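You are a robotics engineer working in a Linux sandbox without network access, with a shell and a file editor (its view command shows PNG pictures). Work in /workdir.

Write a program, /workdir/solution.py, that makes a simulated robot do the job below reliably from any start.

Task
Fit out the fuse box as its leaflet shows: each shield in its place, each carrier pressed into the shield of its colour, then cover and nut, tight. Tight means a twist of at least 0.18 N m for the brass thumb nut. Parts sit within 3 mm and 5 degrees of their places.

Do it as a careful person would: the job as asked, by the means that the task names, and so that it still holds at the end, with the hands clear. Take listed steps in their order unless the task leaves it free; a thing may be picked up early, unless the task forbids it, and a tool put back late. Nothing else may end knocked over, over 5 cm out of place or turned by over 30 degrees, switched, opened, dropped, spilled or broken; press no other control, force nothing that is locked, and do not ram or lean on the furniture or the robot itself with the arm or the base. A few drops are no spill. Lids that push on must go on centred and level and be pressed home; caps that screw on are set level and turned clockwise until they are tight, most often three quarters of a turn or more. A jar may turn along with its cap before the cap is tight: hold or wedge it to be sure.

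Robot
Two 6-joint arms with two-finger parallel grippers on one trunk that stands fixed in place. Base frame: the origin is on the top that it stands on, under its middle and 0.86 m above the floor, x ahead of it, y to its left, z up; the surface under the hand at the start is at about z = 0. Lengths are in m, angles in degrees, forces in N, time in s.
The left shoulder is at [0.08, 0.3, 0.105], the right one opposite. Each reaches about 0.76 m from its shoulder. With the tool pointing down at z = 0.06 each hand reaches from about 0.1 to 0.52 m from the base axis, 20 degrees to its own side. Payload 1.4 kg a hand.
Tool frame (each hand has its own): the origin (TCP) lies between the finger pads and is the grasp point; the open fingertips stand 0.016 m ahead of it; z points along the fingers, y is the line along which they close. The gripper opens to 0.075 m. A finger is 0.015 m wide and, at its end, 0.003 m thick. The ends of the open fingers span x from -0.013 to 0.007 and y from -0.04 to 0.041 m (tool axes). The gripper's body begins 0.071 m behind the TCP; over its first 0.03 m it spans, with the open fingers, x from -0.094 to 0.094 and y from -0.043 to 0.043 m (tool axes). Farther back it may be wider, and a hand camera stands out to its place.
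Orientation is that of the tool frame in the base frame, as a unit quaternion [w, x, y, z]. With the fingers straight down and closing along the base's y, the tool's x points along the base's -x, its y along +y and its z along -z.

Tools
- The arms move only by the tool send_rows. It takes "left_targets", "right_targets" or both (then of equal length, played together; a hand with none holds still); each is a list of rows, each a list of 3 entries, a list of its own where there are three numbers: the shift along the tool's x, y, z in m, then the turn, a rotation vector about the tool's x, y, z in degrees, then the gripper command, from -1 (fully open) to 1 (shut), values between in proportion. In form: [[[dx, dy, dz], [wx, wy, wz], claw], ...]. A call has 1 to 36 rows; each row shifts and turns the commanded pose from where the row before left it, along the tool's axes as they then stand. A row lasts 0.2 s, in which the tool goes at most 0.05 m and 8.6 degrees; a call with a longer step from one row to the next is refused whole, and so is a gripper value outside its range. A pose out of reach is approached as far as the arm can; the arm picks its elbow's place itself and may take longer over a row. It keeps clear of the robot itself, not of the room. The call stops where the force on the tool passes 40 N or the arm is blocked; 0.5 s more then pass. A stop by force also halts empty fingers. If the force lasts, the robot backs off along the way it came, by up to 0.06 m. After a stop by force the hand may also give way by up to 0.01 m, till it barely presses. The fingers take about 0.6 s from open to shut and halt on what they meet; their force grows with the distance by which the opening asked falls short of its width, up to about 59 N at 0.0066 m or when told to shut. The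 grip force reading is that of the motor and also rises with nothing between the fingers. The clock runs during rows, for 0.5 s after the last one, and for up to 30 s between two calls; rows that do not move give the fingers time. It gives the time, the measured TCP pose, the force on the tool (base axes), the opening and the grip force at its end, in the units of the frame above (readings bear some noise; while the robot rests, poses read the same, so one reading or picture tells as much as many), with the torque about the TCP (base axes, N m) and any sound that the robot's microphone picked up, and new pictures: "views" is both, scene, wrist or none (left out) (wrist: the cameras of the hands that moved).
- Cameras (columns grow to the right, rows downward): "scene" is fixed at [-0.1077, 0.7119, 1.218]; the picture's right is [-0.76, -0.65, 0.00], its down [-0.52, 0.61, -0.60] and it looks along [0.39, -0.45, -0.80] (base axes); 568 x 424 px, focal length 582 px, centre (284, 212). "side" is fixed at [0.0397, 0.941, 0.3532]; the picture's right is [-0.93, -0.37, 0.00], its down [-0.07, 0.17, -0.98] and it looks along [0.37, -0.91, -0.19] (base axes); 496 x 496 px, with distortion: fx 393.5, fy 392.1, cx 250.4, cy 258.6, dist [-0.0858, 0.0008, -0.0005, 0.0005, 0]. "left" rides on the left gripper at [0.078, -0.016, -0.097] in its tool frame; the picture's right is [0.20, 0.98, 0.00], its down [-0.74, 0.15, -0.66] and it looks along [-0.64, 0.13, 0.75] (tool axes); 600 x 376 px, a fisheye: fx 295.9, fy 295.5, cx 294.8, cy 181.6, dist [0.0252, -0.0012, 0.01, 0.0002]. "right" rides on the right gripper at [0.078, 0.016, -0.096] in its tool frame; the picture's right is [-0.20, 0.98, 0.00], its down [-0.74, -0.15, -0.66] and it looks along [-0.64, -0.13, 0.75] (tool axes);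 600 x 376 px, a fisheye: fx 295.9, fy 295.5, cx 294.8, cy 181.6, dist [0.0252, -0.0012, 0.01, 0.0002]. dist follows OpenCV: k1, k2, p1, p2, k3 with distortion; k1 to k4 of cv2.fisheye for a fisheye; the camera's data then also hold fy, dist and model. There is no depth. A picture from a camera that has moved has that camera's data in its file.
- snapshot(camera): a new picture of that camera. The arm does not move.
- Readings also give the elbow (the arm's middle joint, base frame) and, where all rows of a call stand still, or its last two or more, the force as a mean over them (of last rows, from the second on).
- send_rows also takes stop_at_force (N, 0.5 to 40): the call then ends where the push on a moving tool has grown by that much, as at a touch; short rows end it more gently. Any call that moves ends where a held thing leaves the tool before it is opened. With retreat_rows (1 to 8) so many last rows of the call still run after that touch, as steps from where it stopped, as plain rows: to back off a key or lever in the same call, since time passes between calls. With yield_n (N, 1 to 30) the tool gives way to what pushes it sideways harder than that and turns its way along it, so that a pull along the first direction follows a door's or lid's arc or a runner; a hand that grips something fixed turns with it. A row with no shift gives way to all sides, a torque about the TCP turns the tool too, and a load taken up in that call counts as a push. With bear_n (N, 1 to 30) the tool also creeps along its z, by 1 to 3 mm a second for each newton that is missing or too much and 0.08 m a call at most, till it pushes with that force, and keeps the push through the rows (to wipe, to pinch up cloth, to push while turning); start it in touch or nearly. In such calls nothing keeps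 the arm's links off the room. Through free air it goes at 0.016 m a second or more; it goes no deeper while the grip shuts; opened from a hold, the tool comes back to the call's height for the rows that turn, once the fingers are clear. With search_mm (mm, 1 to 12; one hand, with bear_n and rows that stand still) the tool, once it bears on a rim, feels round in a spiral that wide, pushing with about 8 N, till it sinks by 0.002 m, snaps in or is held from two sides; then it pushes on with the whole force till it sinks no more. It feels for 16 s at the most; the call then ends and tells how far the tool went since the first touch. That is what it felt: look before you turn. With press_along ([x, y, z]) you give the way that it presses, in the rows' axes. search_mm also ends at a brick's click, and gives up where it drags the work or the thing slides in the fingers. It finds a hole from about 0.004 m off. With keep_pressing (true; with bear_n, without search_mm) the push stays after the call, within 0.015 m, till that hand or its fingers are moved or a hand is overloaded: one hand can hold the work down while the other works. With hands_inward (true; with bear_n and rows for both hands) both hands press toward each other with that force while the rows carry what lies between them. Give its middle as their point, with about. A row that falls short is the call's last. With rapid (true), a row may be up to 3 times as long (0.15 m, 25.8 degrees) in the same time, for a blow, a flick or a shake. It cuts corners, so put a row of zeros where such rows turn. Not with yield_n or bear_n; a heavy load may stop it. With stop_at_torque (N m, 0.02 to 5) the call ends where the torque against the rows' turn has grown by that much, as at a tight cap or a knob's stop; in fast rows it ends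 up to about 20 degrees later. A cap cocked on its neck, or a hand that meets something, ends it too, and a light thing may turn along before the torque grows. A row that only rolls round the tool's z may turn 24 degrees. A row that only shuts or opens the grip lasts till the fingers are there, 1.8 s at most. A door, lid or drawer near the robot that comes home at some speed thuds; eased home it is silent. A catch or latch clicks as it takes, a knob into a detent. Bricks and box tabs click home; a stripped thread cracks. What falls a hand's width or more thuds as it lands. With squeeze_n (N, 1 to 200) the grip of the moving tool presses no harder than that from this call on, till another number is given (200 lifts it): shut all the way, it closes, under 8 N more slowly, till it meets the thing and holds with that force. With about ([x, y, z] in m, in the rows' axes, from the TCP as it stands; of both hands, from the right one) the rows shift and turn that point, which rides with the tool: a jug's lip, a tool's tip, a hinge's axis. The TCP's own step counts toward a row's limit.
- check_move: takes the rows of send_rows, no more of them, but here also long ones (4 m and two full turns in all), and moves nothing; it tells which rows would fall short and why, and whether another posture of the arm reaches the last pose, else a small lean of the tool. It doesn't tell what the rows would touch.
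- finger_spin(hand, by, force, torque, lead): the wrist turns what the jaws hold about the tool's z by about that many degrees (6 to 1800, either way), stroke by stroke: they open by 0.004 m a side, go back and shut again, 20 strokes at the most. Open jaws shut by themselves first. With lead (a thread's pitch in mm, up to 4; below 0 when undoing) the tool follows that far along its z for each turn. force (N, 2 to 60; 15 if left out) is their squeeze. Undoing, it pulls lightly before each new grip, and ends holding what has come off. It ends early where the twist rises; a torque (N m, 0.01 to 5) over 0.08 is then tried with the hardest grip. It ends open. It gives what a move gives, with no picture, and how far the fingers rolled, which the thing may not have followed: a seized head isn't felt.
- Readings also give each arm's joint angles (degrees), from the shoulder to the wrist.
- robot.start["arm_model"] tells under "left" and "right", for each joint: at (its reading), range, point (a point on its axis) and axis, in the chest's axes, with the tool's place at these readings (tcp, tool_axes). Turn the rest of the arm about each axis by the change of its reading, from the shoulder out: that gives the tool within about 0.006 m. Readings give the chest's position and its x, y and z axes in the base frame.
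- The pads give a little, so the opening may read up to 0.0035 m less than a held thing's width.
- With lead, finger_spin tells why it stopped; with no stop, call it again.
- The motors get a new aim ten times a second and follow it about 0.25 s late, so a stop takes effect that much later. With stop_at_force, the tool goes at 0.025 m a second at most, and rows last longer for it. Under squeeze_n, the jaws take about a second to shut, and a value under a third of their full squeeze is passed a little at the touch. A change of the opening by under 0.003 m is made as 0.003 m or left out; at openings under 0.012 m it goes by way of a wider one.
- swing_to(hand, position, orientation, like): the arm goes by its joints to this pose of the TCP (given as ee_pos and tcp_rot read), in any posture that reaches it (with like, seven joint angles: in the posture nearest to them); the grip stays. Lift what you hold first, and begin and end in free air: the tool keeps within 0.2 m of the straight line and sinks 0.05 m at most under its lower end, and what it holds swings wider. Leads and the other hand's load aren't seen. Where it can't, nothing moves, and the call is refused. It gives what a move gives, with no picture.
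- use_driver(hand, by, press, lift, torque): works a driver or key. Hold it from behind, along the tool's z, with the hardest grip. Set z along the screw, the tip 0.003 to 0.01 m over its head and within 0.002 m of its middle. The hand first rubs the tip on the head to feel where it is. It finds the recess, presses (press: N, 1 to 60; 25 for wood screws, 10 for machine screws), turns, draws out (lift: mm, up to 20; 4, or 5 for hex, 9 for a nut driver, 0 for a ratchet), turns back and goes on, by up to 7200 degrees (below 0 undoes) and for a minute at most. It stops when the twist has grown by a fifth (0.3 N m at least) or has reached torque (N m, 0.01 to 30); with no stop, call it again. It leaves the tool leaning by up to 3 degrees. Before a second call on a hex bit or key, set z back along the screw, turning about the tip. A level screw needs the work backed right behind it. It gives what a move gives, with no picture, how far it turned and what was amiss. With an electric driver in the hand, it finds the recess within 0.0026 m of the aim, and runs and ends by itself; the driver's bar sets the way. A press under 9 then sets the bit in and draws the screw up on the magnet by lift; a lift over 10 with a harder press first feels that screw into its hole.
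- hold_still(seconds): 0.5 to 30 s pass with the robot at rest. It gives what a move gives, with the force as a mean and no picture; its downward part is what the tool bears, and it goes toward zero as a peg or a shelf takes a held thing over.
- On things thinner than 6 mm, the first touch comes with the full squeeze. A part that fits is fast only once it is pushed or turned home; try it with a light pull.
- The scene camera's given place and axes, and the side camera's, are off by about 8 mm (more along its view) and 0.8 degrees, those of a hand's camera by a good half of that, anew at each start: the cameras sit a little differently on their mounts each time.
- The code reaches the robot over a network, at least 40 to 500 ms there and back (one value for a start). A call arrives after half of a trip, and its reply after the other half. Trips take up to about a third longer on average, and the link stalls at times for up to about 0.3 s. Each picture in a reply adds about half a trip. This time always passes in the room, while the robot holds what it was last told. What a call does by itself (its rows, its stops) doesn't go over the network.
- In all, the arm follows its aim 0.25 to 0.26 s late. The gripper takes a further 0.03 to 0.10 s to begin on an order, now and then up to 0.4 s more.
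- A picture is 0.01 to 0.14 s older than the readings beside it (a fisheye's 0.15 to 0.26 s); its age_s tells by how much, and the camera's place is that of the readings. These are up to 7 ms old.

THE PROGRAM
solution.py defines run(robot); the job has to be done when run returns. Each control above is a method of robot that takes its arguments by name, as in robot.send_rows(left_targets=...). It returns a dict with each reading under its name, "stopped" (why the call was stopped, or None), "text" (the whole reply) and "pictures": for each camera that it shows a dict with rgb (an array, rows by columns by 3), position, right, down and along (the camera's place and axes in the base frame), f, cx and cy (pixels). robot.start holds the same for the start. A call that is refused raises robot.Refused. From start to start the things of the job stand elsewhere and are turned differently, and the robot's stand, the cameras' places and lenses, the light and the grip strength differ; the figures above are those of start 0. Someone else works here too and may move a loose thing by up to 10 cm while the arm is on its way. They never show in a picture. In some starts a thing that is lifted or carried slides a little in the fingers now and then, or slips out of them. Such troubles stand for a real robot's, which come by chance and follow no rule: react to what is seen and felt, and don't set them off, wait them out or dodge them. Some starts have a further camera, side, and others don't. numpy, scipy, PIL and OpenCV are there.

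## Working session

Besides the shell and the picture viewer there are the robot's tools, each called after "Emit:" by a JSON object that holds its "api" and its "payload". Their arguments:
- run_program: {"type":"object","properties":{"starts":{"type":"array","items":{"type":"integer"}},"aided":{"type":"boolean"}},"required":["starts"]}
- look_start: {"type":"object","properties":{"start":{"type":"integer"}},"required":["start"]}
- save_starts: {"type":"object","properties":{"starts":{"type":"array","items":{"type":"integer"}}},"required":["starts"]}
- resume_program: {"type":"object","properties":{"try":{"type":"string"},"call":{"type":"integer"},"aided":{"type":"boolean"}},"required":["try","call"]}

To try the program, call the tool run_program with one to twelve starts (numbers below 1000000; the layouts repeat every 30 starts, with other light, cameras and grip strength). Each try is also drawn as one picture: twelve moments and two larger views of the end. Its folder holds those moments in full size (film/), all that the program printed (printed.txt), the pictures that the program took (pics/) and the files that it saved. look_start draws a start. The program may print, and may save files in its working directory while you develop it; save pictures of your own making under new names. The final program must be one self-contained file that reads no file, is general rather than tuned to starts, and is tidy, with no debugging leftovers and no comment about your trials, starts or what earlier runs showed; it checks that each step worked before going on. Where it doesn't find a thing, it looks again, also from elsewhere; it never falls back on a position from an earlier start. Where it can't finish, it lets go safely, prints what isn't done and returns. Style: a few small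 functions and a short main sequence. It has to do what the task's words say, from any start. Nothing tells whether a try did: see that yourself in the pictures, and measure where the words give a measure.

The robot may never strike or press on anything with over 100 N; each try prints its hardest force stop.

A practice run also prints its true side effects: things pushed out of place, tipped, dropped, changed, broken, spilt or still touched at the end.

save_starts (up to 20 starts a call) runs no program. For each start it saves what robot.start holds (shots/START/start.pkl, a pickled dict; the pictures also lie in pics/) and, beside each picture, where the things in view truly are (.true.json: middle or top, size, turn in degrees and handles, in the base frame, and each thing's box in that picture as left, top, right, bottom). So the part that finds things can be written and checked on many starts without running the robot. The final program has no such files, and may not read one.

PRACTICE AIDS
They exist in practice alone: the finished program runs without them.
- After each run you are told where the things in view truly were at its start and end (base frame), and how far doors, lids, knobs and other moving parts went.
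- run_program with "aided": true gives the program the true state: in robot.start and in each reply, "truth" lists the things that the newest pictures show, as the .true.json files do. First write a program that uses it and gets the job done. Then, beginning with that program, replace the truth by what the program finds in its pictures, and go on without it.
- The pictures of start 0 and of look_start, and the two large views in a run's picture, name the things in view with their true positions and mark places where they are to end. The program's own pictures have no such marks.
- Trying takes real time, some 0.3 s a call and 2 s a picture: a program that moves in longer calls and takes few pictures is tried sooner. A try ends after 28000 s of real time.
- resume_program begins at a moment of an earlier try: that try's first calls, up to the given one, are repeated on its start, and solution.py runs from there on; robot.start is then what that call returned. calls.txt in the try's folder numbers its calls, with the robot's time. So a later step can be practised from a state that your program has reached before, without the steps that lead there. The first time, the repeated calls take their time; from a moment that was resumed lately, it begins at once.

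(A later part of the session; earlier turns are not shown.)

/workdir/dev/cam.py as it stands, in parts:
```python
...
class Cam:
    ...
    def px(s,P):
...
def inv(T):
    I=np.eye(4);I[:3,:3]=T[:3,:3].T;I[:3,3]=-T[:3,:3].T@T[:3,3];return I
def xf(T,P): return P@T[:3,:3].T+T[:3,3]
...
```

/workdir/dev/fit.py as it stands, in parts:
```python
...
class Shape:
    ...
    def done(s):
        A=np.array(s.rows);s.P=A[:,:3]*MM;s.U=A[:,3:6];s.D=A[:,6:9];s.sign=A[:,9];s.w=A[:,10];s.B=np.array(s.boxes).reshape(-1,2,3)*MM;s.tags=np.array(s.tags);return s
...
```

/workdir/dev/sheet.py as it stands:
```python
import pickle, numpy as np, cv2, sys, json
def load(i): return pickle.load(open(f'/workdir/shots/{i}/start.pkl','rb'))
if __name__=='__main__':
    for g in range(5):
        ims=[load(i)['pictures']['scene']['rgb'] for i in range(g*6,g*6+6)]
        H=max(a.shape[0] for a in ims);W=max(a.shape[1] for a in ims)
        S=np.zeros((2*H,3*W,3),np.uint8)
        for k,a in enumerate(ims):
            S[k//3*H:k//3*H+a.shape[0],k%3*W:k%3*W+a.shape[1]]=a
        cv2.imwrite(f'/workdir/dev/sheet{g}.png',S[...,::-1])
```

View /workdir/dev/t.png

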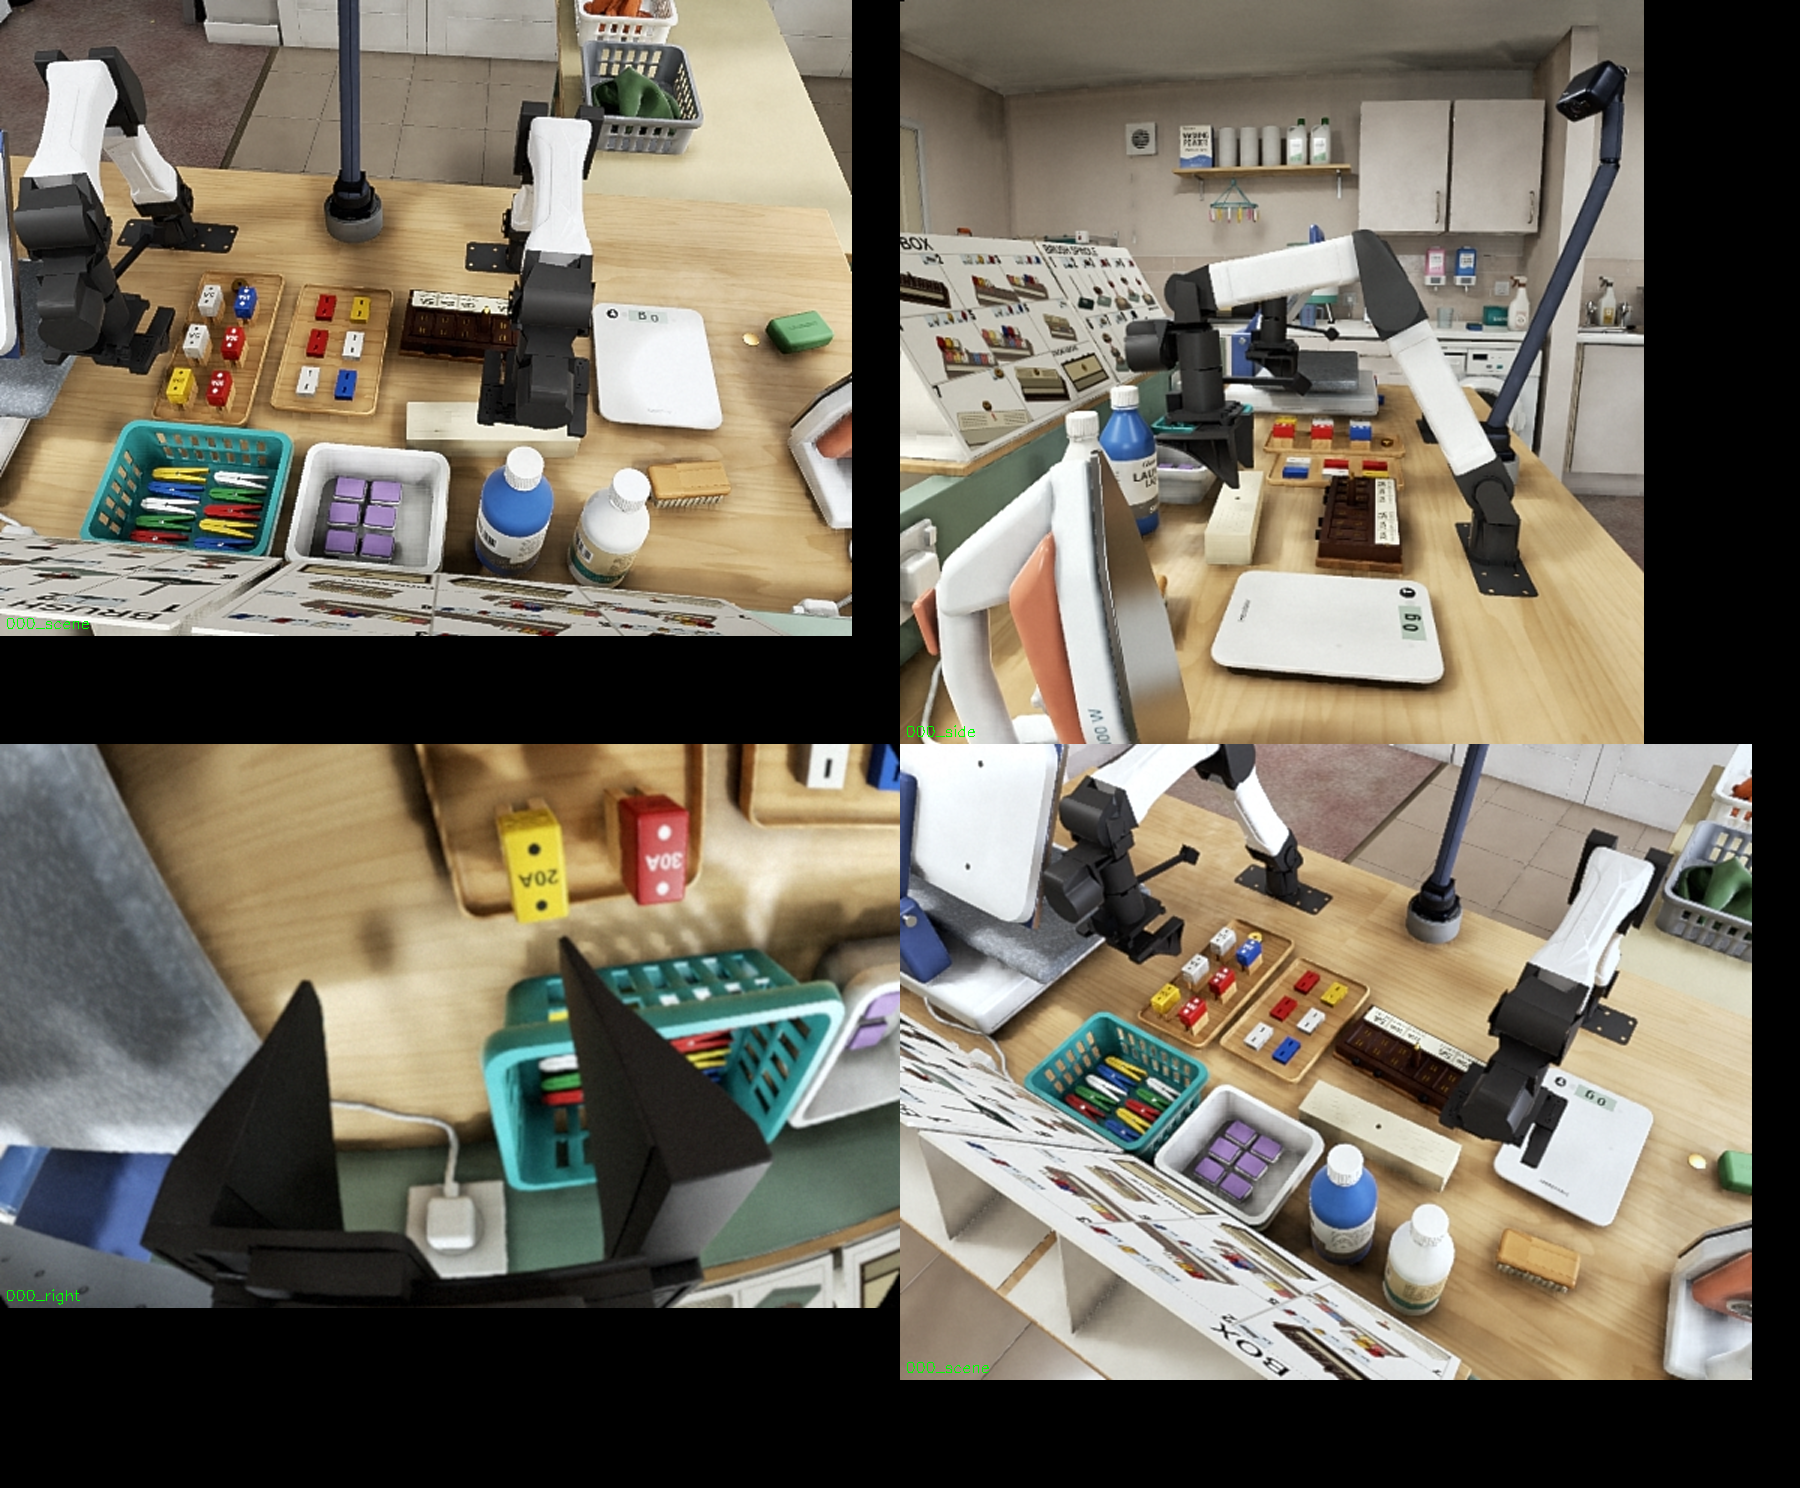

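```bash
cd /workdir/dev && python3 - <<'E'
from cam import *
from sheet import load
ims=[]
for i,ox,oy in((11,.05,-.05),(2,0,0),(4,.05,-.05),(0,0,0),(6,0,0),(29,0,.05)):
    c=Cam(load(i)['pictures']['scene']);im=cv2.resize(c.rgb,None,fx=1.15,fy=1.15,interpolation=cv2.INTER_CUBIC)
    for z,col in((0,(0,255,0)),(.09,(255,0,0)),(.3,(0,0,255))):
        for y in(-.35,-.40):
            P=np.array([(x+ox,y+oy,z) for x in np.arange(.15,.51,.05)]);u=c.px(xf(inv(c.T),P))*1.15
            for p in u: cv2.circle(im,tuple(p.astype(int)),2,col,-1)
    S=np.zeros((490,660,3),np.uint8);S[:im.shape[0],:im.shape[1]]=im[:490,:660];ims.append(S)
cv2.imwrite('t.png',np.vstack([np.hstack(ims[:3]),np.hstack(ims[3:])])[...,::-1])
E
```

```text
(no output)
```

View /workdir/dev/t.png

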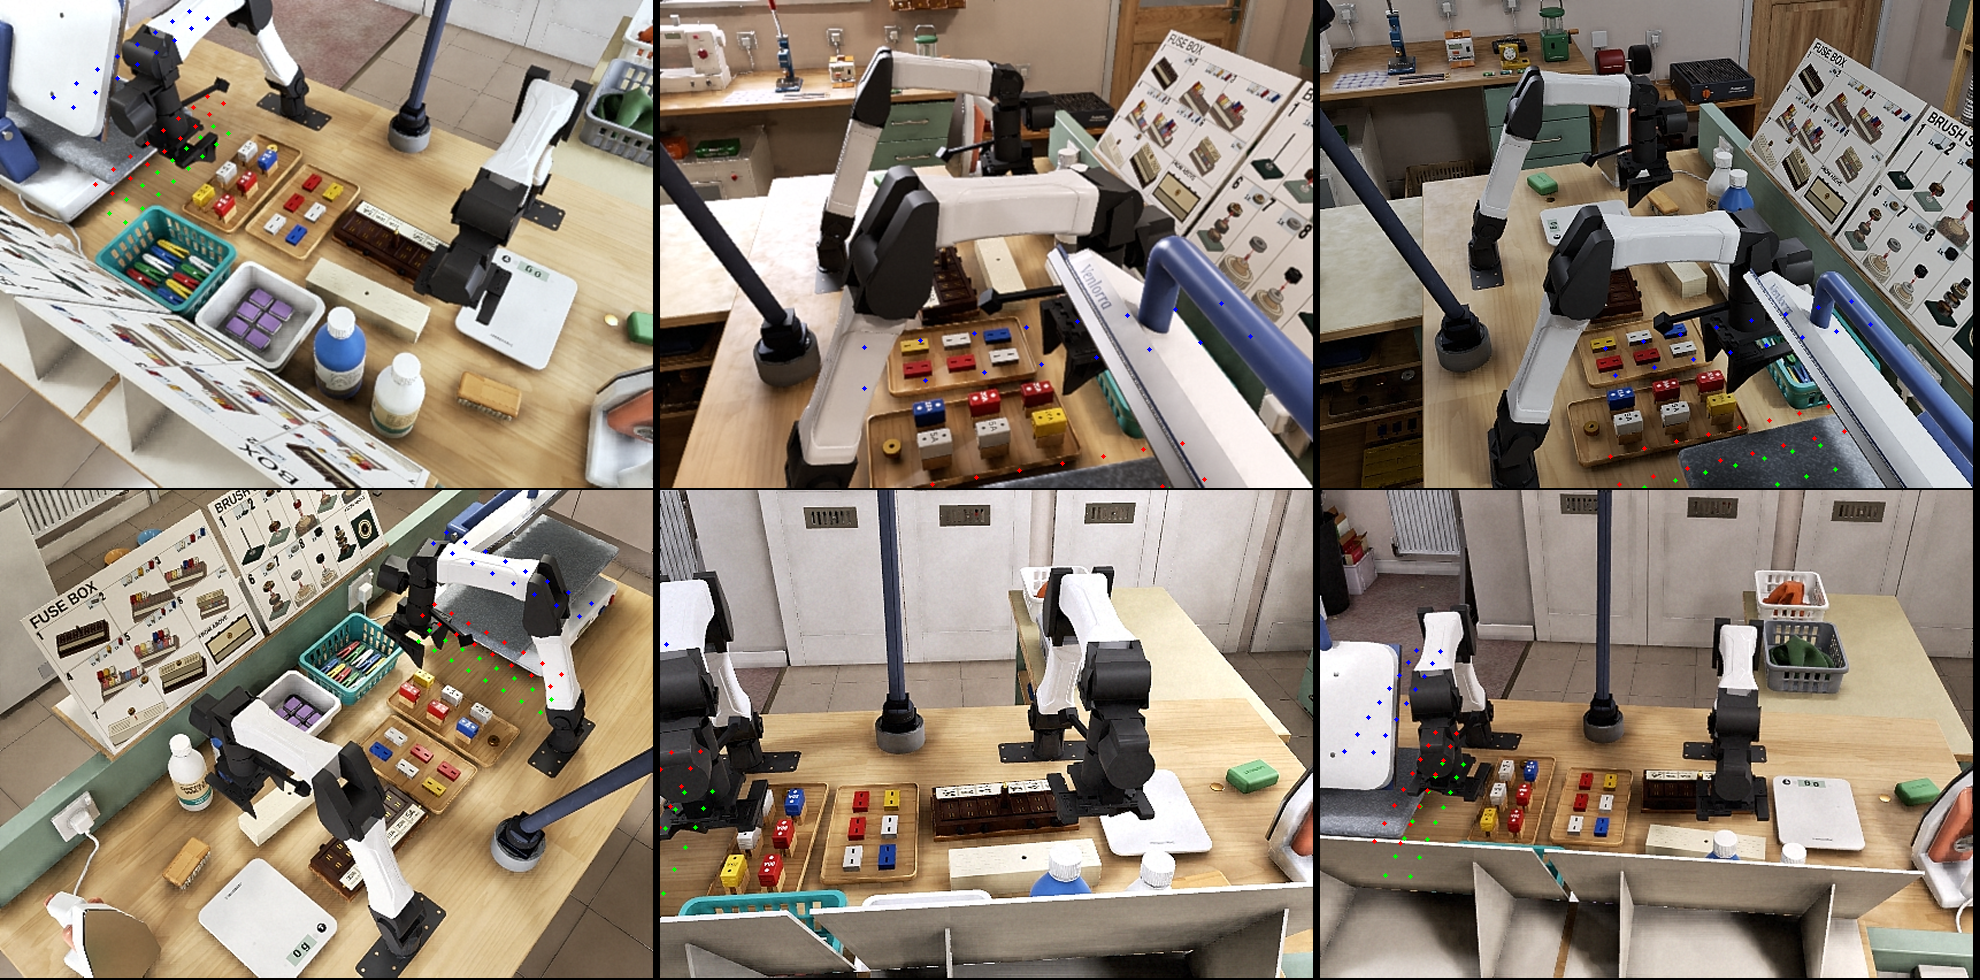

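```bash
cd /workdir
python3 - <<'E'
import sys;sys.path.insert(0,'/workdir/dev')
from sheet import load
import numpy as np,cv2
ims=[]
for i in range(30):
    s=load(i)
    if i<6 or i%6==0: print([(k,p['rgb'].shape[:2],p.get('model'),p['f']) for k,p in s['pictures'].items() if k in('left','right')])
    assert all(s['pictures'][k]['model']=='fisheye' for k in('left','right'))
a=cv2.imread('/workdir/runs/003_start0/pics/024_right.png')[30:110,340:440]
b=cv2.imread('/workdir/runs/003_start0/pics/018_left.png')
o=np.zeros((752,1200+752,3),np.uint8);o[:,:1200]=cv2.resize(b,None,fx=2,fy=2,interpolation=cv2.INTER_CUBIC);o[:600,1200:1950]=cv2.resize(a,(750,600),interpolation=cv2.INTER_CUBIC)
cv2.imwrite('/workdir/dev/t.png',o)
E
```

```text
[('right', (376, 600), 'fisheye', 295.9), ('left', (376, 600), 'fisheye', 295.9)]
[('right', (376, 600), 'fisheye', 295.9), ('left', (376, 600), 'fisheye', 295.9)]
[('right', (376, 600), 'fisheye', 295.9), ('left', (376, 600), 'fisheye', 295.9)]
[('right', (376, 600), 'fisheye', 295.9), ('left', (376, 600), 'fisheye', 295.9)]
[('right', (376, 600), 'fisheye', 295.9), ('left', (376, 600), 'fisheye', 295.9)]
[('right', (376, 600), 'fisheye', 295.9), ('left', (376, 600), 'fisheye', 295.9)]
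[('right', (376, 600), 'fisheye', 295.9), ('left', (376, 600), 'fisheye', 295.9)]
[('right', (376, 600), 'fisheye', 295.9), ('left', (376, 600), 'fisheye', 295.9)]
[('right', (376, 600), 'fisheye', 295.9), ('left', (376, 600), 'fisheye', 295.9)]
[('right', (376, 600), 'fisheye', 295.9), ('left', (376, 600), 'fisheye', 295.9)]
```

View /workdir/dev/t.png

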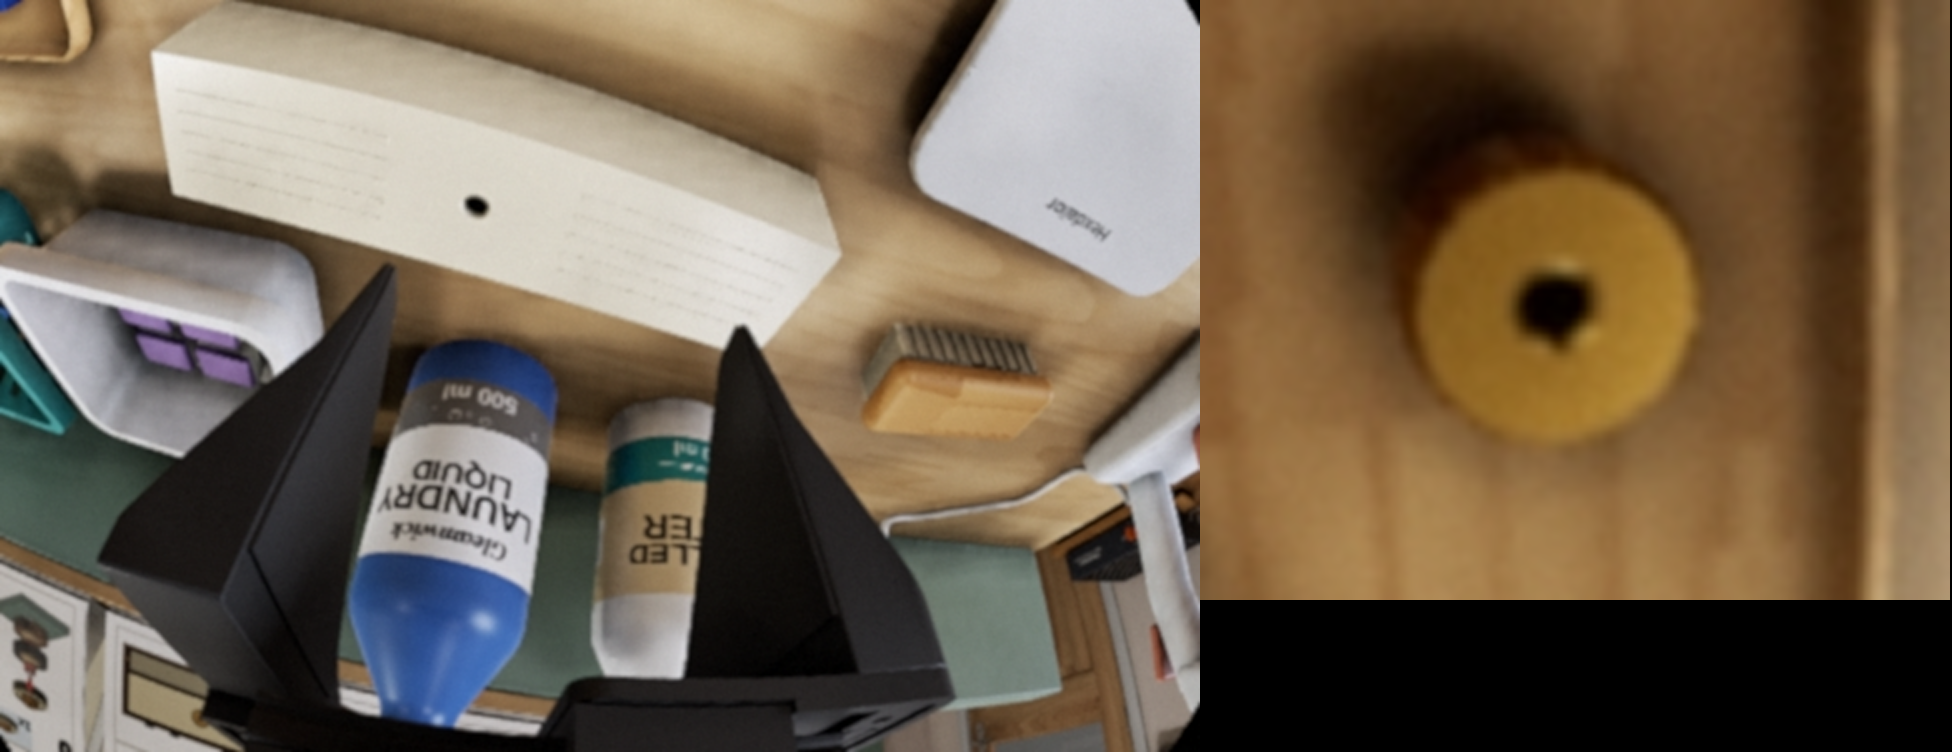

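```bash
mkdir -p /workdir/dev/src && cd /workdir/dev/src && cat > a_poses.py <<'E'
"""Fits out the fuse box: six shields, six carriers, the cover and the thumb nut.

Lengths are in mm, angles in degrees, and poses are 4 x 4 matrices. Parts are measured by fitting
their edges to the hand cameras' pictures. The left hand cannot reach the carrier tray, so the right
hand stands each carrier loosely in the last way, and the left hand takes it on from there.
"""
from collections import namedtuple

import cv2
import numpy as np
from numpy.linalg import inv, norm
from scipy.optimize import least_squares
from scipy.spatial.transform import Rotation

# The leaflet: each way's colour and its distance from the stud, left to right, label in front.
WAYS = [("red", -95), ("yellow", -62), ("white", -29), ("blue", 29), ("red", 62), ("white", 95)]
DECK = 34       # height of the base's deck
TRAY = 4        # height of a tray's floor
TIP = 16        # fingertips ahead of the tool's origin
OPEN = 75       # widest opening of the fingers
CLEAR = 100     # height at which things pass over the stud


class Stuck(Exception):
    """A step that could not be done."""


# ---------------------------------------------------------------- poses

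def shift(x=0, y=0, z=0):
    pose = np.eye(4)
    pose[:3, 3] = x, y, z
    return pose


def turn(x=0, y=0, z=0):
    pose = np.eye(4)
    pose[:3, :3] = cv2.Rodrigues(np.radians([x, y, z]))[0]
    return pose


def twist(step):
    return shift(*step[:3]) @ turn(*step[3:])


def between(start, end):
    """The shift and turn that lead from one pose to another, in the axes of the first."""
    step = inv(start) @ end
    return np.r_[step[:3, 3], Rotation.from_matrix(step[:3, :3]).as_rotvec(degrees=True)]


def apply(pose, points):
    return points @ pose[:3, :3].T + pose[:3, 3]


def heading(pose):
    return np.degrees(np.arctan2(pose[1, 0], pose[0, 0]))


def flat(x, y, z, yaw):
    return shift(x, y, z) @ turn(z=yaw)


def level(pose):
    return flat(*pose[:3, 3], heading(pose))


def apart(a, b):
    return norm(a[:2, 3] - b[:2, 3])


def pointing_down(yaw=0, tilt=0):
    """The tool's orientation; a tilt above zero lowers the camera's side."""
    return turn(z=yaw) @ turn(y=180 - tilt)

E
cat > b_shapes.py <<'E'

# ---------------------------------------------------------------- what the things look like

class Shape:
    """Points on a thing's edges, boxes that may hide them, and a sketch of its top."""

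    def __init__(self, size=None, floor=0, sketch=None, mix=(1, 1, 1), cell=1.4, yaws=(0,)):
        self.size, self.floor = size, floor
        self.sketch, self.mix, self.cell, self.yaws = sketch, mix, cell, yaws
        self.edges = np.zeros((0, 12))
        self.boxes = np.zeros((0, 2, 3))

    def point(self, at, along, across, sign=0, weight=1, radius=0):
        """Sign 1: brighter on the side that across points to; -1: darker; 0: either."""
        row = [*at, *along / norm(along), *across / norm(across), sign, weight, radius]
        self.edges = np.vstack([self.edges, row])

    def line(self, a, b, across, count, **style):
        for at in np.linspace(a, b, count + 2)[1:-1]:
            self.point(at, np.subtract(b, a), np.array(across), **style)

    def rect(self, x, y, z, dx, dy, counts, up=0, **style):
        for k in (-1, 1):
            self.line((x - dx, y + k * dy, z), (x + dx, y + k * dy, z), (0, k, up), counts[0], **style)
            self.line((x + k * dx, y - dy, z), (x + k * dx, y + dy, z), (k, 0, up), counts[1], **style)

    def ring(self, y, z, size, count, **style):
        for angle in np.arange(count) * 2 * np.pi / count:
            out = np.array([np.cos(angle), np.sin(angle), 0])
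            self.point(size * out + (0, y, z), np.cross((0, 0, 1), out), out, **style)

    def solid(self, x, y, bottom, top, dx, dy):
        self.boxes = np.vstack([self.boxes, [[[x - dx, y - dy, bottom], [x + dx, y + dy, top]]]])

    def block(self, bottom, counts, **style):
        dx, dy, top = self.size
        self.solid(0, 0, bottom, top, dx, dy)
        self.rect(0, 0, bottom, dx, dy, counts, -1, **style)
        self.rect(0, 0, top, dx, dy, counts, 1, **style)
        for i, j in ((-1, -1), (-1, 1), (1, -1), (1, 1)):
            self.line((i * dx, j * dy, bottom), (i * dx, j * dy, top), (i, j, 0), counts[2], **style)

    def corners(self):
        dx, dy, top = self.size
        return np.array([(x, y, z) for x in (-dx, dx) for y in (-dy, dy) for z in (0, top)])


def within(x, y, dx, dy):
    return (abs(x) < dx) & (abs(y) < dy)


def base_shape():
    """The origin is on the deck at the stud; x runs along the ways and the label lies at -y."""
    base = Shape((125, 70, 0), DECK, cell=3, yaws=range(0, 360, 6), sketch=lambda x, y: (
        within(x, y + 51.6, 118, 16), within(x, y + 15, 125, 52)))
    base.solid(0, -15.2, -22, 0, 124.7, 52.2)
    base.rect(0, -15.2, 0, 124.7, 52.2, (40, 20), weight=0.5)
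    base.rect(0, -51.6, 0.4, 118, 15.8, (50, 10), sign=-1)
    for k in (-1, 1):
        base.solid(0, k * 25.8, 0, 4, 114, 0.8)
        for rib in (12.5, 45.5, 78.5, 111.5):
            base.solid(k * rib, 0, 0, 4, 1, 25)
        for _, x in WAYS:
            base.rect(x, k * 12.5, 0.4, 1.45, 4.9, (1, 3), sign=1)
            base.rect(x, k * 12.5, 0.4, 3.9, 4.9, (2, 3), sign=-1, weight=0.6)
    base.solid(0, 0, 0, 42.5, 7, 7)
    base.solid(0, 0, 0, 54, 3, 3)
    return base


def shield_shape():
    shield = Shape((13, 23, 12), TRAY, yaws=range(-180, 0, 10), sketch=lambda x, y: (
        ~within(x, abs(y) - 12, 2.2, 5.5), within(x, y, 10.5, 20.5)))
    shield.block(0, (6, 10, 2))
    for k in (-1, 1):
        shield.rect(0, k * 12, 12, 2.15, 5.45, (2, 4), sign=1)
    return shield


def carrier_shape():
    carrier = Shape((12, 22, 47), TRAY + 1, yaws=range(-180, 0, 10), sketch=lambda x, y: (
        np.hypot(x, abs(y) - 13.3) > 2.8, within(x, abs(y) - 13.3, 9.5, 6.5)))
    carrier.block(22, (6, 10, 5), radius=2)
    for k in (-1, 1):
        carrier.ring(k * 13.3, 47, 2.7, 10)
    return carrier


def cover_shape():
    cover = Shape((114.5, 29.5, 45), 0, mix=(0, 0, 3), cell=3, yaws=range(-180, 0, 6), sketch=lambda x, y: (
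        within(x, y, 114.5, 29.5) & (np.hypot(x, y) > 4), within(x, y, 126, 41)))
    cover.block(0, (40, 12, 8))
    cover.ring(0, 45, 4, 16, sign=1, weight=2)
    return cover


def nut_shape():
    nut = Shape((12.6, 12.6, 14), TRAY, mix=(3, 0, -3), sketch=lambda x, y: (
        (np.hypot(x, y) > 3.3) * (0.5 + 0.5 * (np.hypot(x, y) < 12.6)), np.hypot(x, y) < 16))
    nut.solid(0, 0, 0, 14, 11, 11)
    nut.ring(0, 14, 12.6, 28)
    nut.ring(0, 14, 3.3, 12, sign=1)
    return nut


def fingers_shape(opening):
    fingers = Shape()
    for k in (-1, 1):
        y = k * (opening / 2 + 0.4)
        fingers.line((6.9, y + k * 2.8, 14), (6.9, y + k * 6.3, -6), (0, k, 0), 12, sign=1)
        fingers.line((6.9, y + k * 8.2, -14), (6.9, y + k * 19.1, -40), (0, k, 0), 12, sign=1, weight=0.5)
        fingers.line((-6.8, y, 14), (-35.5, y, -25), (-1, 0, 0), 14, sign=1)
        fingers.line((6.9, y + k * 0.7, 15), (6.9, y + k * 1.7, 15), (0, 0, 1), 2, sign=1, weight=2)
        fingers.line((6.9, y, 15), (-6.8, y, 15), (0, 0, 1), 3, sign=1)
    return fingers


FINGER = np.array([(7, 0, 16), (7, 3, 16), (-7, 0, 16), (-7, 3, 16), (7, 7, -6), (7, 20, -40),
                   (6, 25, -60), (7, 0, -60), (-51, 0, -45), (-60, 0, -60)])
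BASE, SHIELD, CARRIER, COVER, NUT = base_shape(), shield_shape(), carrier_shape(), cover_shape(), nut_shape()
NAMES = {BASE: "base", SHIELD: "shield", CARRIER: "carrier", COVER: "cover", NUT: "nut"}

E
cat > c_view.py <<'E'

# ---------------------------------------------------------------- measuring in a picture

Fit = namedtuple("Fit", "pose score count firmness")


def contrast(change, sign):
    """How strong an edge is, from the change of the three colours across it."""
    return np.where(sign == 0, np.sqrt((change ** 2).mean(-1)), np.maximum(0, sign * change.mean(-1)))


def sample(picture, spots, method=cv2.INTER_LINEAR, border=cv2.BORDER_REPLICATE):
    return cv2.remap(picture, spots.astype(np.float32), None, method, borderMode=border)


def behind(boxes, points, eye, skin):
    """Which points lie behind one of the boxes, each shrunk by skin, as seen from the eye."""
    ray = (eye - points)[:, None] + 1e-9
    a = (boxes[:, 0] + skin - points[:, None]) / ray
    b = (boxes[:, 1] - skin - points[:, None]) / ray
    enter, leave = np.minimum(a, b).max(-1), np.maximum(a, b).min(-1)
    return ((leave > enter) & (leave > 0) & (enter < 1)).any(1)


class View:
    """A fisheye picture and the pose of its camera."""

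    def __init__(self, picture, pose):
        self.rgb = cv2.GaussianBlur(picture["rgb"].astype(np.float32), (0, 0), 0.6)
        self.focal = np.array([picture["f"], picture["fy"]])
        self.centre = np.array([picture["cx"], picture["cy"]])
        self.lens = picture["dist"]
        self.pose = pose
        self.free = np.zeros(self.rgb.shape[:2], np.uint8)
        self.free[4:-4, 4:-4] = 1
        self.blockers = []

    def project(self, pose, points):
        local = apply(inv(self.pose) @ pose, points)
        off_axis = np.hypot(local[..., 0], local[..., 1]) + 1e-9
        angle = np.minimum(np.arctan2(off_axis, local[..., 2]), 1.4)
        radius = angle * np.polyval([*self.lens[::-1], 1], angle ** 2)
        return local[..., :2] * (radius / off_axis)[..., None] * self.focal + self.centre

    def blank(self, pose, points):
        """Leaves out the part of the picture that a convex thing covers."""
        hull = cv2.convexHull(self.project(pose, points).astype(np.int32))
        cv2.fillConvexPoly(self.free, hull, 0)
        cv2.polylines(self.free, [hull], True, 0, 7)

    def in_sight(self, pose, points):
        seen = sample(self.free, self.project(pose, points)[None], cv2.INTER_NEAREST)[0] > 0
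        for shape, place in self.blockers:
            local = inv(place)
            seen &= ~behind(shape.boxes, apply(local @ pose, points), (local @ self.pose)[:3, 3], -1.2)
        return seen

    def outline(self, shape, pose):
        """The edge points in sight: their rows, pixels, normals and the pixels' change with the pose."""
        eye = (inv(pose) @ self.pose)[:3, 3]
        points = shape.edges[:, :3]
        edges = shape.edges[self.in_sight(pose, points) & ~behind(shape.boxes, points, eye, 0.4)]
        points = edges[:, :3]
        pixels = self.project(pose, points)
        slope = np.stack([self.project(pose, points + 0.01 * axis) - pixels for axis in np.eye(3)], 1) / 0.01
        normals = np.einsum("nk,nkj->nj", edges[:, 3:6], slope) @ [[0, -1], [1, 0]]
        normals /= norm(normals, axis=1)[:, None] + 1e-9
        push = np.einsum("nkj,nj->nk", slope, normals)
        across = (push * edges[:, 6:9]).sum(1)
        side = np.where(across < 0, -1, 1)[:, None]
        normals, push = normals * side, push * side
        rounding = edges[:, 11] * np.maximum(0, np.sqrt(2) * abs(across) - norm(push, axis=1))
        change = np.hstack([push, np.radians(np.cross(points, push))])
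        return edges, pixels - normals * rounding[:, None], normals, change

    def nearest_edges(self, pixels, normals, signs, reach):
        """How far along each normal the likeliest edge lies, and its contrast."""
        steps = np.arange(-reach - 1, reach + 1.01, 0.5)
        colours = sample(self.rgb, pixels[:, None] + steps[:, None] * normals[:, None], cv2.INTER_CUBIC)
        strength = contrast(colours[:, 2:] - colours[:, :-2], signs[:, None])
        before, here, after, steps = strength[:, :-2], strength[:, 1:-1], strength[:, 2:], steps[2:-2]
        merit = here * ((here >= before) & (here > after)) * np.exp(-0.85 * (steps / reach) ** 2)
        best = np.arange(len(pixels)), merit.argmax(1)
        bend = np.minimum(before[best] - 2 * here[best] + after[best], -1e-6)
        nudge = np.clip(0.25 * (before[best] - after[best]) / bend, -0.25, 0.25)
        return steps[best[1]] + nudge, here[best] * (merit[best] > 0)

    def sweep(self, shape, pose, span, yaws):
        """The best of the poses that shift the shape by up to span pixels and turn it by one of the yaws."""
        smooth = cv2.GaussianBlur(self.rgb, (0, 0), 0.8)
        slopes = np.dstack([cv2.Sobel(smooth, -1, 1, 0), cv2.Sobel(smooth, -1, 0, 1)]) * self.free[..., None] / 8
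        steps = np.arange(-span, span + 0.1, 1.5)
        moves = np.stack(np.meshgrid(steps, steps), -1).reshape(-1, 2)
        best, best_merit = pose, 0
        for turned in (pose @ turn(z=yaw) for yaw in yaws):
            edges, pixels, normals, _ = (part[::len(part) // 160 + 1] for part in self.outline(shape, turned))
            if len(edges) < 12:
                continue
            found = sample(slopes.astype(np.float32), pixels[:, None] + moves, cv2.INTER_NEAREST)
            nx, ny = normals.astype(np.float32).T[..., None, None]
            across, along = found[..., :3] * nx + found[..., 3:] * ny, found[..., :3] * ny - found[..., 3:] * nx
            strength = np.maximum(0, contrast(across, edges[:, 9:10]) - np.sqrt((along ** 2).mean(-1)))
            merit = edges[:, 10] @ (strength / (strength + 8)) / edges[:, 10].sum()
            if merit.max() > best_merit:
                middle = edges[:, :3].mean(0)
                sideways = turned[:3, :3].T @ self.pose[:3, :2]
                slope = self.project(turned, middle + sideways.T) - self.project(turned, middle)
                best = turned @ shift(*sideways @ np.linalg.solve(slope.T, moves[merit.argmax()]))
                best_merit = merit.max()
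        return best

    def fit(self, shape, guess, doubt, span=0, yaws=(0,)):
        """Fits the shape's edges; doubt tells how far the pose may lie from the guess on its six axes."""
        pose = self.sweep(shape, guess, span, yaws) if span else guess
        prior = np.diag(1 / np.square(doubt))
        for reach in (5, 4, 3, 3, 2, 2, 2):
            edges, pixels, normals, change = self.outline(shape, pose)
            if len(edges) < 12:
                return Fit(guess, 0, 0, None)
            gaps, strength = self.nearest_edges(pixels, normals, edges[:, 9], reach)
            trust = weights = edges[:, 10] * strength ** 2 / (strength ** 2 + 36)
            back = between(pose, guess)
            for _ in range(4):
                firmness = change.T @ (change * weights[:, None])
                step = np.linalg.solve(firmness + prior, change.T @ (weights * gaps) + prior @ back)
                weights = trust / (1 + ((gaps - change @ step) / (0.35 * reach)) ** 2) ** 2
            pose = pose @ twist(step)
        return Fit(pose, weights.sum() / edges[:, 10].sum(), len(edges), firmness)

    def candidates(self, shape, floor):
        """Poses on that floor where the picture, seen as from above, is like the shape's sketch."""
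        steps = np.arange(-240, 240, shape.cell)
        x, y = np.meshgrid(*(self.pose[:2, 3] + 90 * self.pose[:2, 2])[:, None] + steps)
        plane = np.dstack([x, y, np.full_like(x, floor + shape.size[2])])
        pixels = self.project(np.eye(4), plane)
        seen = sample(self.free, pixels, cv2.INTER_NEAREST).astype(np.float32)
        grey = sample(self.rgb @ np.float32(shape.mix) / 3, pixels) * seen
        steps = shape.cell * np.arange(-(half := int((norm(shape.size[:2]) + 8) / shape.cell)), half + 1)
        grid = np.dstack(np.meshgrid(steps, steps, [0]))
        likeness = []
        for yaw in shape.yaws:
            sketch, area = np.float32(shape.sketch(*apply(turn(z=-yaw), grid)[..., :2].transpose(2, 0, 1)))
            sketch = cv2.GaussianBlur(sketch, (0, 0), 0.7) * area
            count, total, squares, drawn, drawn_squares, product = (cv2.filter2D(a, -1, b) for a, b in (
                (seen, area), (grey, area), (grey ** 2, area), (seen, sketch), (seen, sketch ** 2), (grey, sketch)))
            count += 1e-3
            spread = (squares - total ** 2 / count + 9 * count) * (drawn_squares - drawn ** 2 / count)
            match = (product - total * drawn / count) / np.sqrt(np.maximum(spread, 1))
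            likeness.append((abs(match) if shape is CARRIER else match) * np.minimum(1, count / area.sum() + 0.15))
        best, yaws = np.max(likeness, 0), np.array(shape.yaws)[np.argmax(likeness, 0)]
        peaks = np.argwhere((best == cv2.dilate(best, np.ones((15, 15)))) & (best > 0.5))
        peaks = sorted(map(tuple, peaks), key=lambda peak: -best[peak])[:12 if shape in (SHIELD, CARRIER) else 3]
        return [flat(x[peak], y[peak], floor, yaws[peak]) for peak in peaks]

    def colour(self, shape, pose):
        dx, dy, top = shape.size
        points = np.array([(x * dx, y * dy, top) for x in (-0.6, 0.6) for y in np.linspace(-0.8, 0.8, 9)])
        colours = sample(self.rgb, self.project(pose, points)[None])[0][self.in_sight(pose, points)]
        red, green, blue = np.median(colours, 0) if len(colours) else (1, 1, 1)
        if min(red, green, blue) > 0.68 * max(red, green, blue):
            return "white"
        return "blue" if blue > red else "red" if green - blue < 0.4 * (red - blue) else "yellow"

E
cat > d_arm.py <<'E'

# ---------------------------------------------------------------- the arms

def camera_pose(picture):
    axes = np.transpose([picture["right"], picture["down"], picture["along"]])
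    return shift(*1000 * np.array(picture["position"])) @ turn(*Rotation.from_matrix(axes).as_rotvec(degrees=True))


class Arm:
    """One arm. Its methods take and give true poses, which the calibration relates to the read ones."""

    def __init__(self, robot, side):
        self.robot, self.side = robot, side
        model, chest = robot.start["arm_model"][side], np.array(robot.start["chest position"])
        joints = [k for k, (low, high) in enumerate(model["range"]) if low < high]
        self.zero, self.limits, self.axes, points = (np.array(model[key])[joints]
                                                     for key in ("at", "range", "axis", "point"))
        self.limits += (1.5, -1.5)
        self.limits[2, 0] = 20
        self.axes /= norm(self.axes, axis=1)[:, None]
        self.points = 1000 * (points + chest)
        axes = Rotation.from_matrix(np.transpose(model["tool_axes"])).as_rotvec(degrees=True)
        self.zero_pose = shift(*1000 * (model["tcp"] + chest)) @ turn(*axes)
        self.error = np.zeros(8)        # six joint offsets, and the sag of shoulder and elbow
        self.angles = self.zero
        self.note(robot.start)
        self.command, self.opening = self.read, OPEN
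        self.mount = inv(self.read) @ camera_pose(robot.start["pictures"][side])
        self.load = None                # the thing held; self.grasp is its pose in the tool's frame

    def note(self, reply):
        position, (w, x, y, z) = reply[self.side + "_ee_pos"], reply[self.side + "_tcp_rot"]
        self.read = shift(*1000 * np.array(position)) @ turn(*Rotation.from_quat([x, y, z, w]).as_rotvec(degrees=True))
        self.angles = self.solve(self.read, self.angles)
        self.width = 1000 * reply[self.side + "_grip_width"]
        self.force = np.array(reply[self.side + "_contact_force"])
        return reply

    def chain(self, angles):
        """The tool's pose at these joint angles, and each joint's axis and place."""
        pose, axes, points = np.eye(4), [], []
        for axis, point, angle in zip(self.axes, self.points, angles - self.zero):
            axes.append(pose[:3, :3] @ axis)
            points.append(apply(pose, point))
            pose = pose @ shift(*point) @ turn(*axis * angle) @ shift(*-point)
        return pose @ self.zero_pose, np.array(axes), np.array(points)

    def solve(self, goal, angles):
        """The joint angles for a pose, whatever their limits; nan where it is too far away."""
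        for _ in range(30):
            pose, axes, points = self.chain(angles)
            gap = (between(pose, goal).reshape(2, 3) @ pose[:3, :3].T).ravel()
            if norm(gap) < 0.01:
                return angles
            change = np.hstack([np.radians(np.cross(axes, pose[:3, 3] - points)), axes]).T
            step = np.linalg.solve(change.T @ change + 1e-3 * np.eye(6), change.T @ gap)
            angles = angles + step * min(1, 20 / abs(step).max())
        return np.full(6, np.nan)

    def allows(self, angles):
        return bool(np.all((self.limits[:, 0] < angles) & (angles < self.limits[:, 1])))

    def offsets(self, angles):
        points = self.chain(angles)[2]
        levers = norm(points[3, :2] - points[1:3, :2], axis=1) / 400
        return self.error[:6] + np.r_[0, self.error[6:] * levers, 0, 0, 0]

    def pose(self, angles=None):
        """The tool's true pose."""
        angles = self.angles if angles is None else angles
        return self.chain(angles + self.offsets(angles))[0]

    def aim(self, goal):
        """The joint readings that put the tool truly at the goal."""
        angles = self.solve(goal, self.zero)
        return angles if np.isnan(angles[0]) else angles - self.offsets(angles - self.error[:6])

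    def reaches(self, *goals):
        return all(self.allows(self.aim(goal)) for goal in goals)

    def plan(self, goals, pace):
        """The commanded pose after each row of a straight path through the goals; None if out of reach."""
        poses, angles = [self.command], self.angles
        for goal in map(self.aim, goals):
            if not self.allows(goal):
                return None
            start = poses[-1]
            step = between(start, self.chain(goal)[0])
            count = int(max(norm(step[:3]) / pace, norm(step[3:]) / 8)) + 1
            for share in np.linspace(0, 1, count + 1)[1:]:
                poses.append(start @ twist(share * step))
                angles = self.solve(poses[-1], angles)
                if not self.allows(angles):
                    return None
            poses.append(poses[-1])
        return poses

    def send(self, poses, **options):
        claw = 1 - 2 * self.opening / OPEN
        steps = [between(a, b) for a, b in zip(poses, poses[1:])]
        rows = [[(step[:3] / 1000).tolist(), step[3:].tolist(), claw] for step in steps]
        while rows:
            reply = self.note(self.robot.send_rows(**{self.side + "_targets": rows[:36]}, **options))
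            rows = [] if reply["stopped"] else rows[36:]
        self.command = self.read if reply["stopped"] or "bear_n" in options else poses[-1]
        return reply

    def move(self, *goals, pace=30, **options):
        poses = self.plan(goals, pace)
        if poses is None:
            raise Stuck(f"the {self.side} hand does not reach {np.round(goals[-1][:3, 3])}")
        return self.send(poses, **options)

    def grip(self, opening, **options):
        self.opening = opening
        return self.send([self.command] * 3, **options)

    def raised(self, pose, lean, height):
        """The pose lifted till all that hangs below is at that height, and leant outward to spare the wrist."""
        points = FINGER[:4] if self.load is None else apply(self.grasp, self.load.shape.corners())
        middle = apply(pose, points).mean(0)
        out = middle - self.points[0]
        axis = np.array([out[1], -out[0], 0]) / norm(out[:2])
        pose = shift(*middle) @ turn(*lean * axis) @ shift(*-middle) @ pose
        return shift(z=max(0, height - apply(pose, points)[:, 2].min())) @ pose

    def travel(self, goal, height=CLEAR, exact=True):
        """Goes up, across at a safe height and down to the goal, or to a leant pose there if not exact."""
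        for lean in range(0, 45, 4):
            path = [self.raised(self.pose(), lean, height), self.raised(goal, lean, height)] + [goal] * exact
            poses = self.plan(path, 35)
            if poses is not None:
                if self.send(poses)["stopped"]:
                    raise Stuck(f"the {self.side} arm was stopped on its way")
                return
        raise Stuck(f"the {self.side} hand finds no way to {np.round(goal[:3, 3])}")

    def look(self):
        picture = self.robot.snapshot(camera=self.side)["pictures"][self.side]
        self.angles = self.solve(camera_pose(picture) @ inv(self.nominal), self.angles)
        return self.view(picture, self.angles)

    def view(self, picture, angles):
        tool = self.pose(angles)
        view = View(picture, tool @ self.mount)
        view.free[-45:] = 0
        for k in (-1, 1):
            view.blank(tool, (FINGER + (0, self.width / 2, 0)) * (1, k, 1))
        return view

E
python3 - <<'E'
import pickle
L=pickle.load(open('/workdir/runs/003_start0/log.pkl','rb'))
print(L[2]['pictures']['left'].keys())
E
cat /workdir/runs/003_start0/calls.txt | head -30
```

```text
dict_keys(['position', 'right', 'down', 'along', 'f', 'cx', 'cy', 'fy', 'dist', 'model', 'age_s', 'rgb'])
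1 1.2 s send_rows
2 3.1 s send_rows
3 4.6 s send_rows
4 6.2 s send_rows
5 8.0 s send_rows
6 9.3 s send_rows
7 10.6 s send_rows
8 13.9 s send_rows
9 15.6 s send_rows
10 16.9 s send_rows
11 19.0 s send_rows
12 20.9 s send_rows
13 22.6 s send_rows
14 25.9 s send_rows
15 27.7 s send_rows
16 29.5 s send_rows
17 32.2 s send_rows
18 33.9 s send_rows
19 35.7 s send_rows
20 37.2 s send_rows
21 40.5 s send_rows
```

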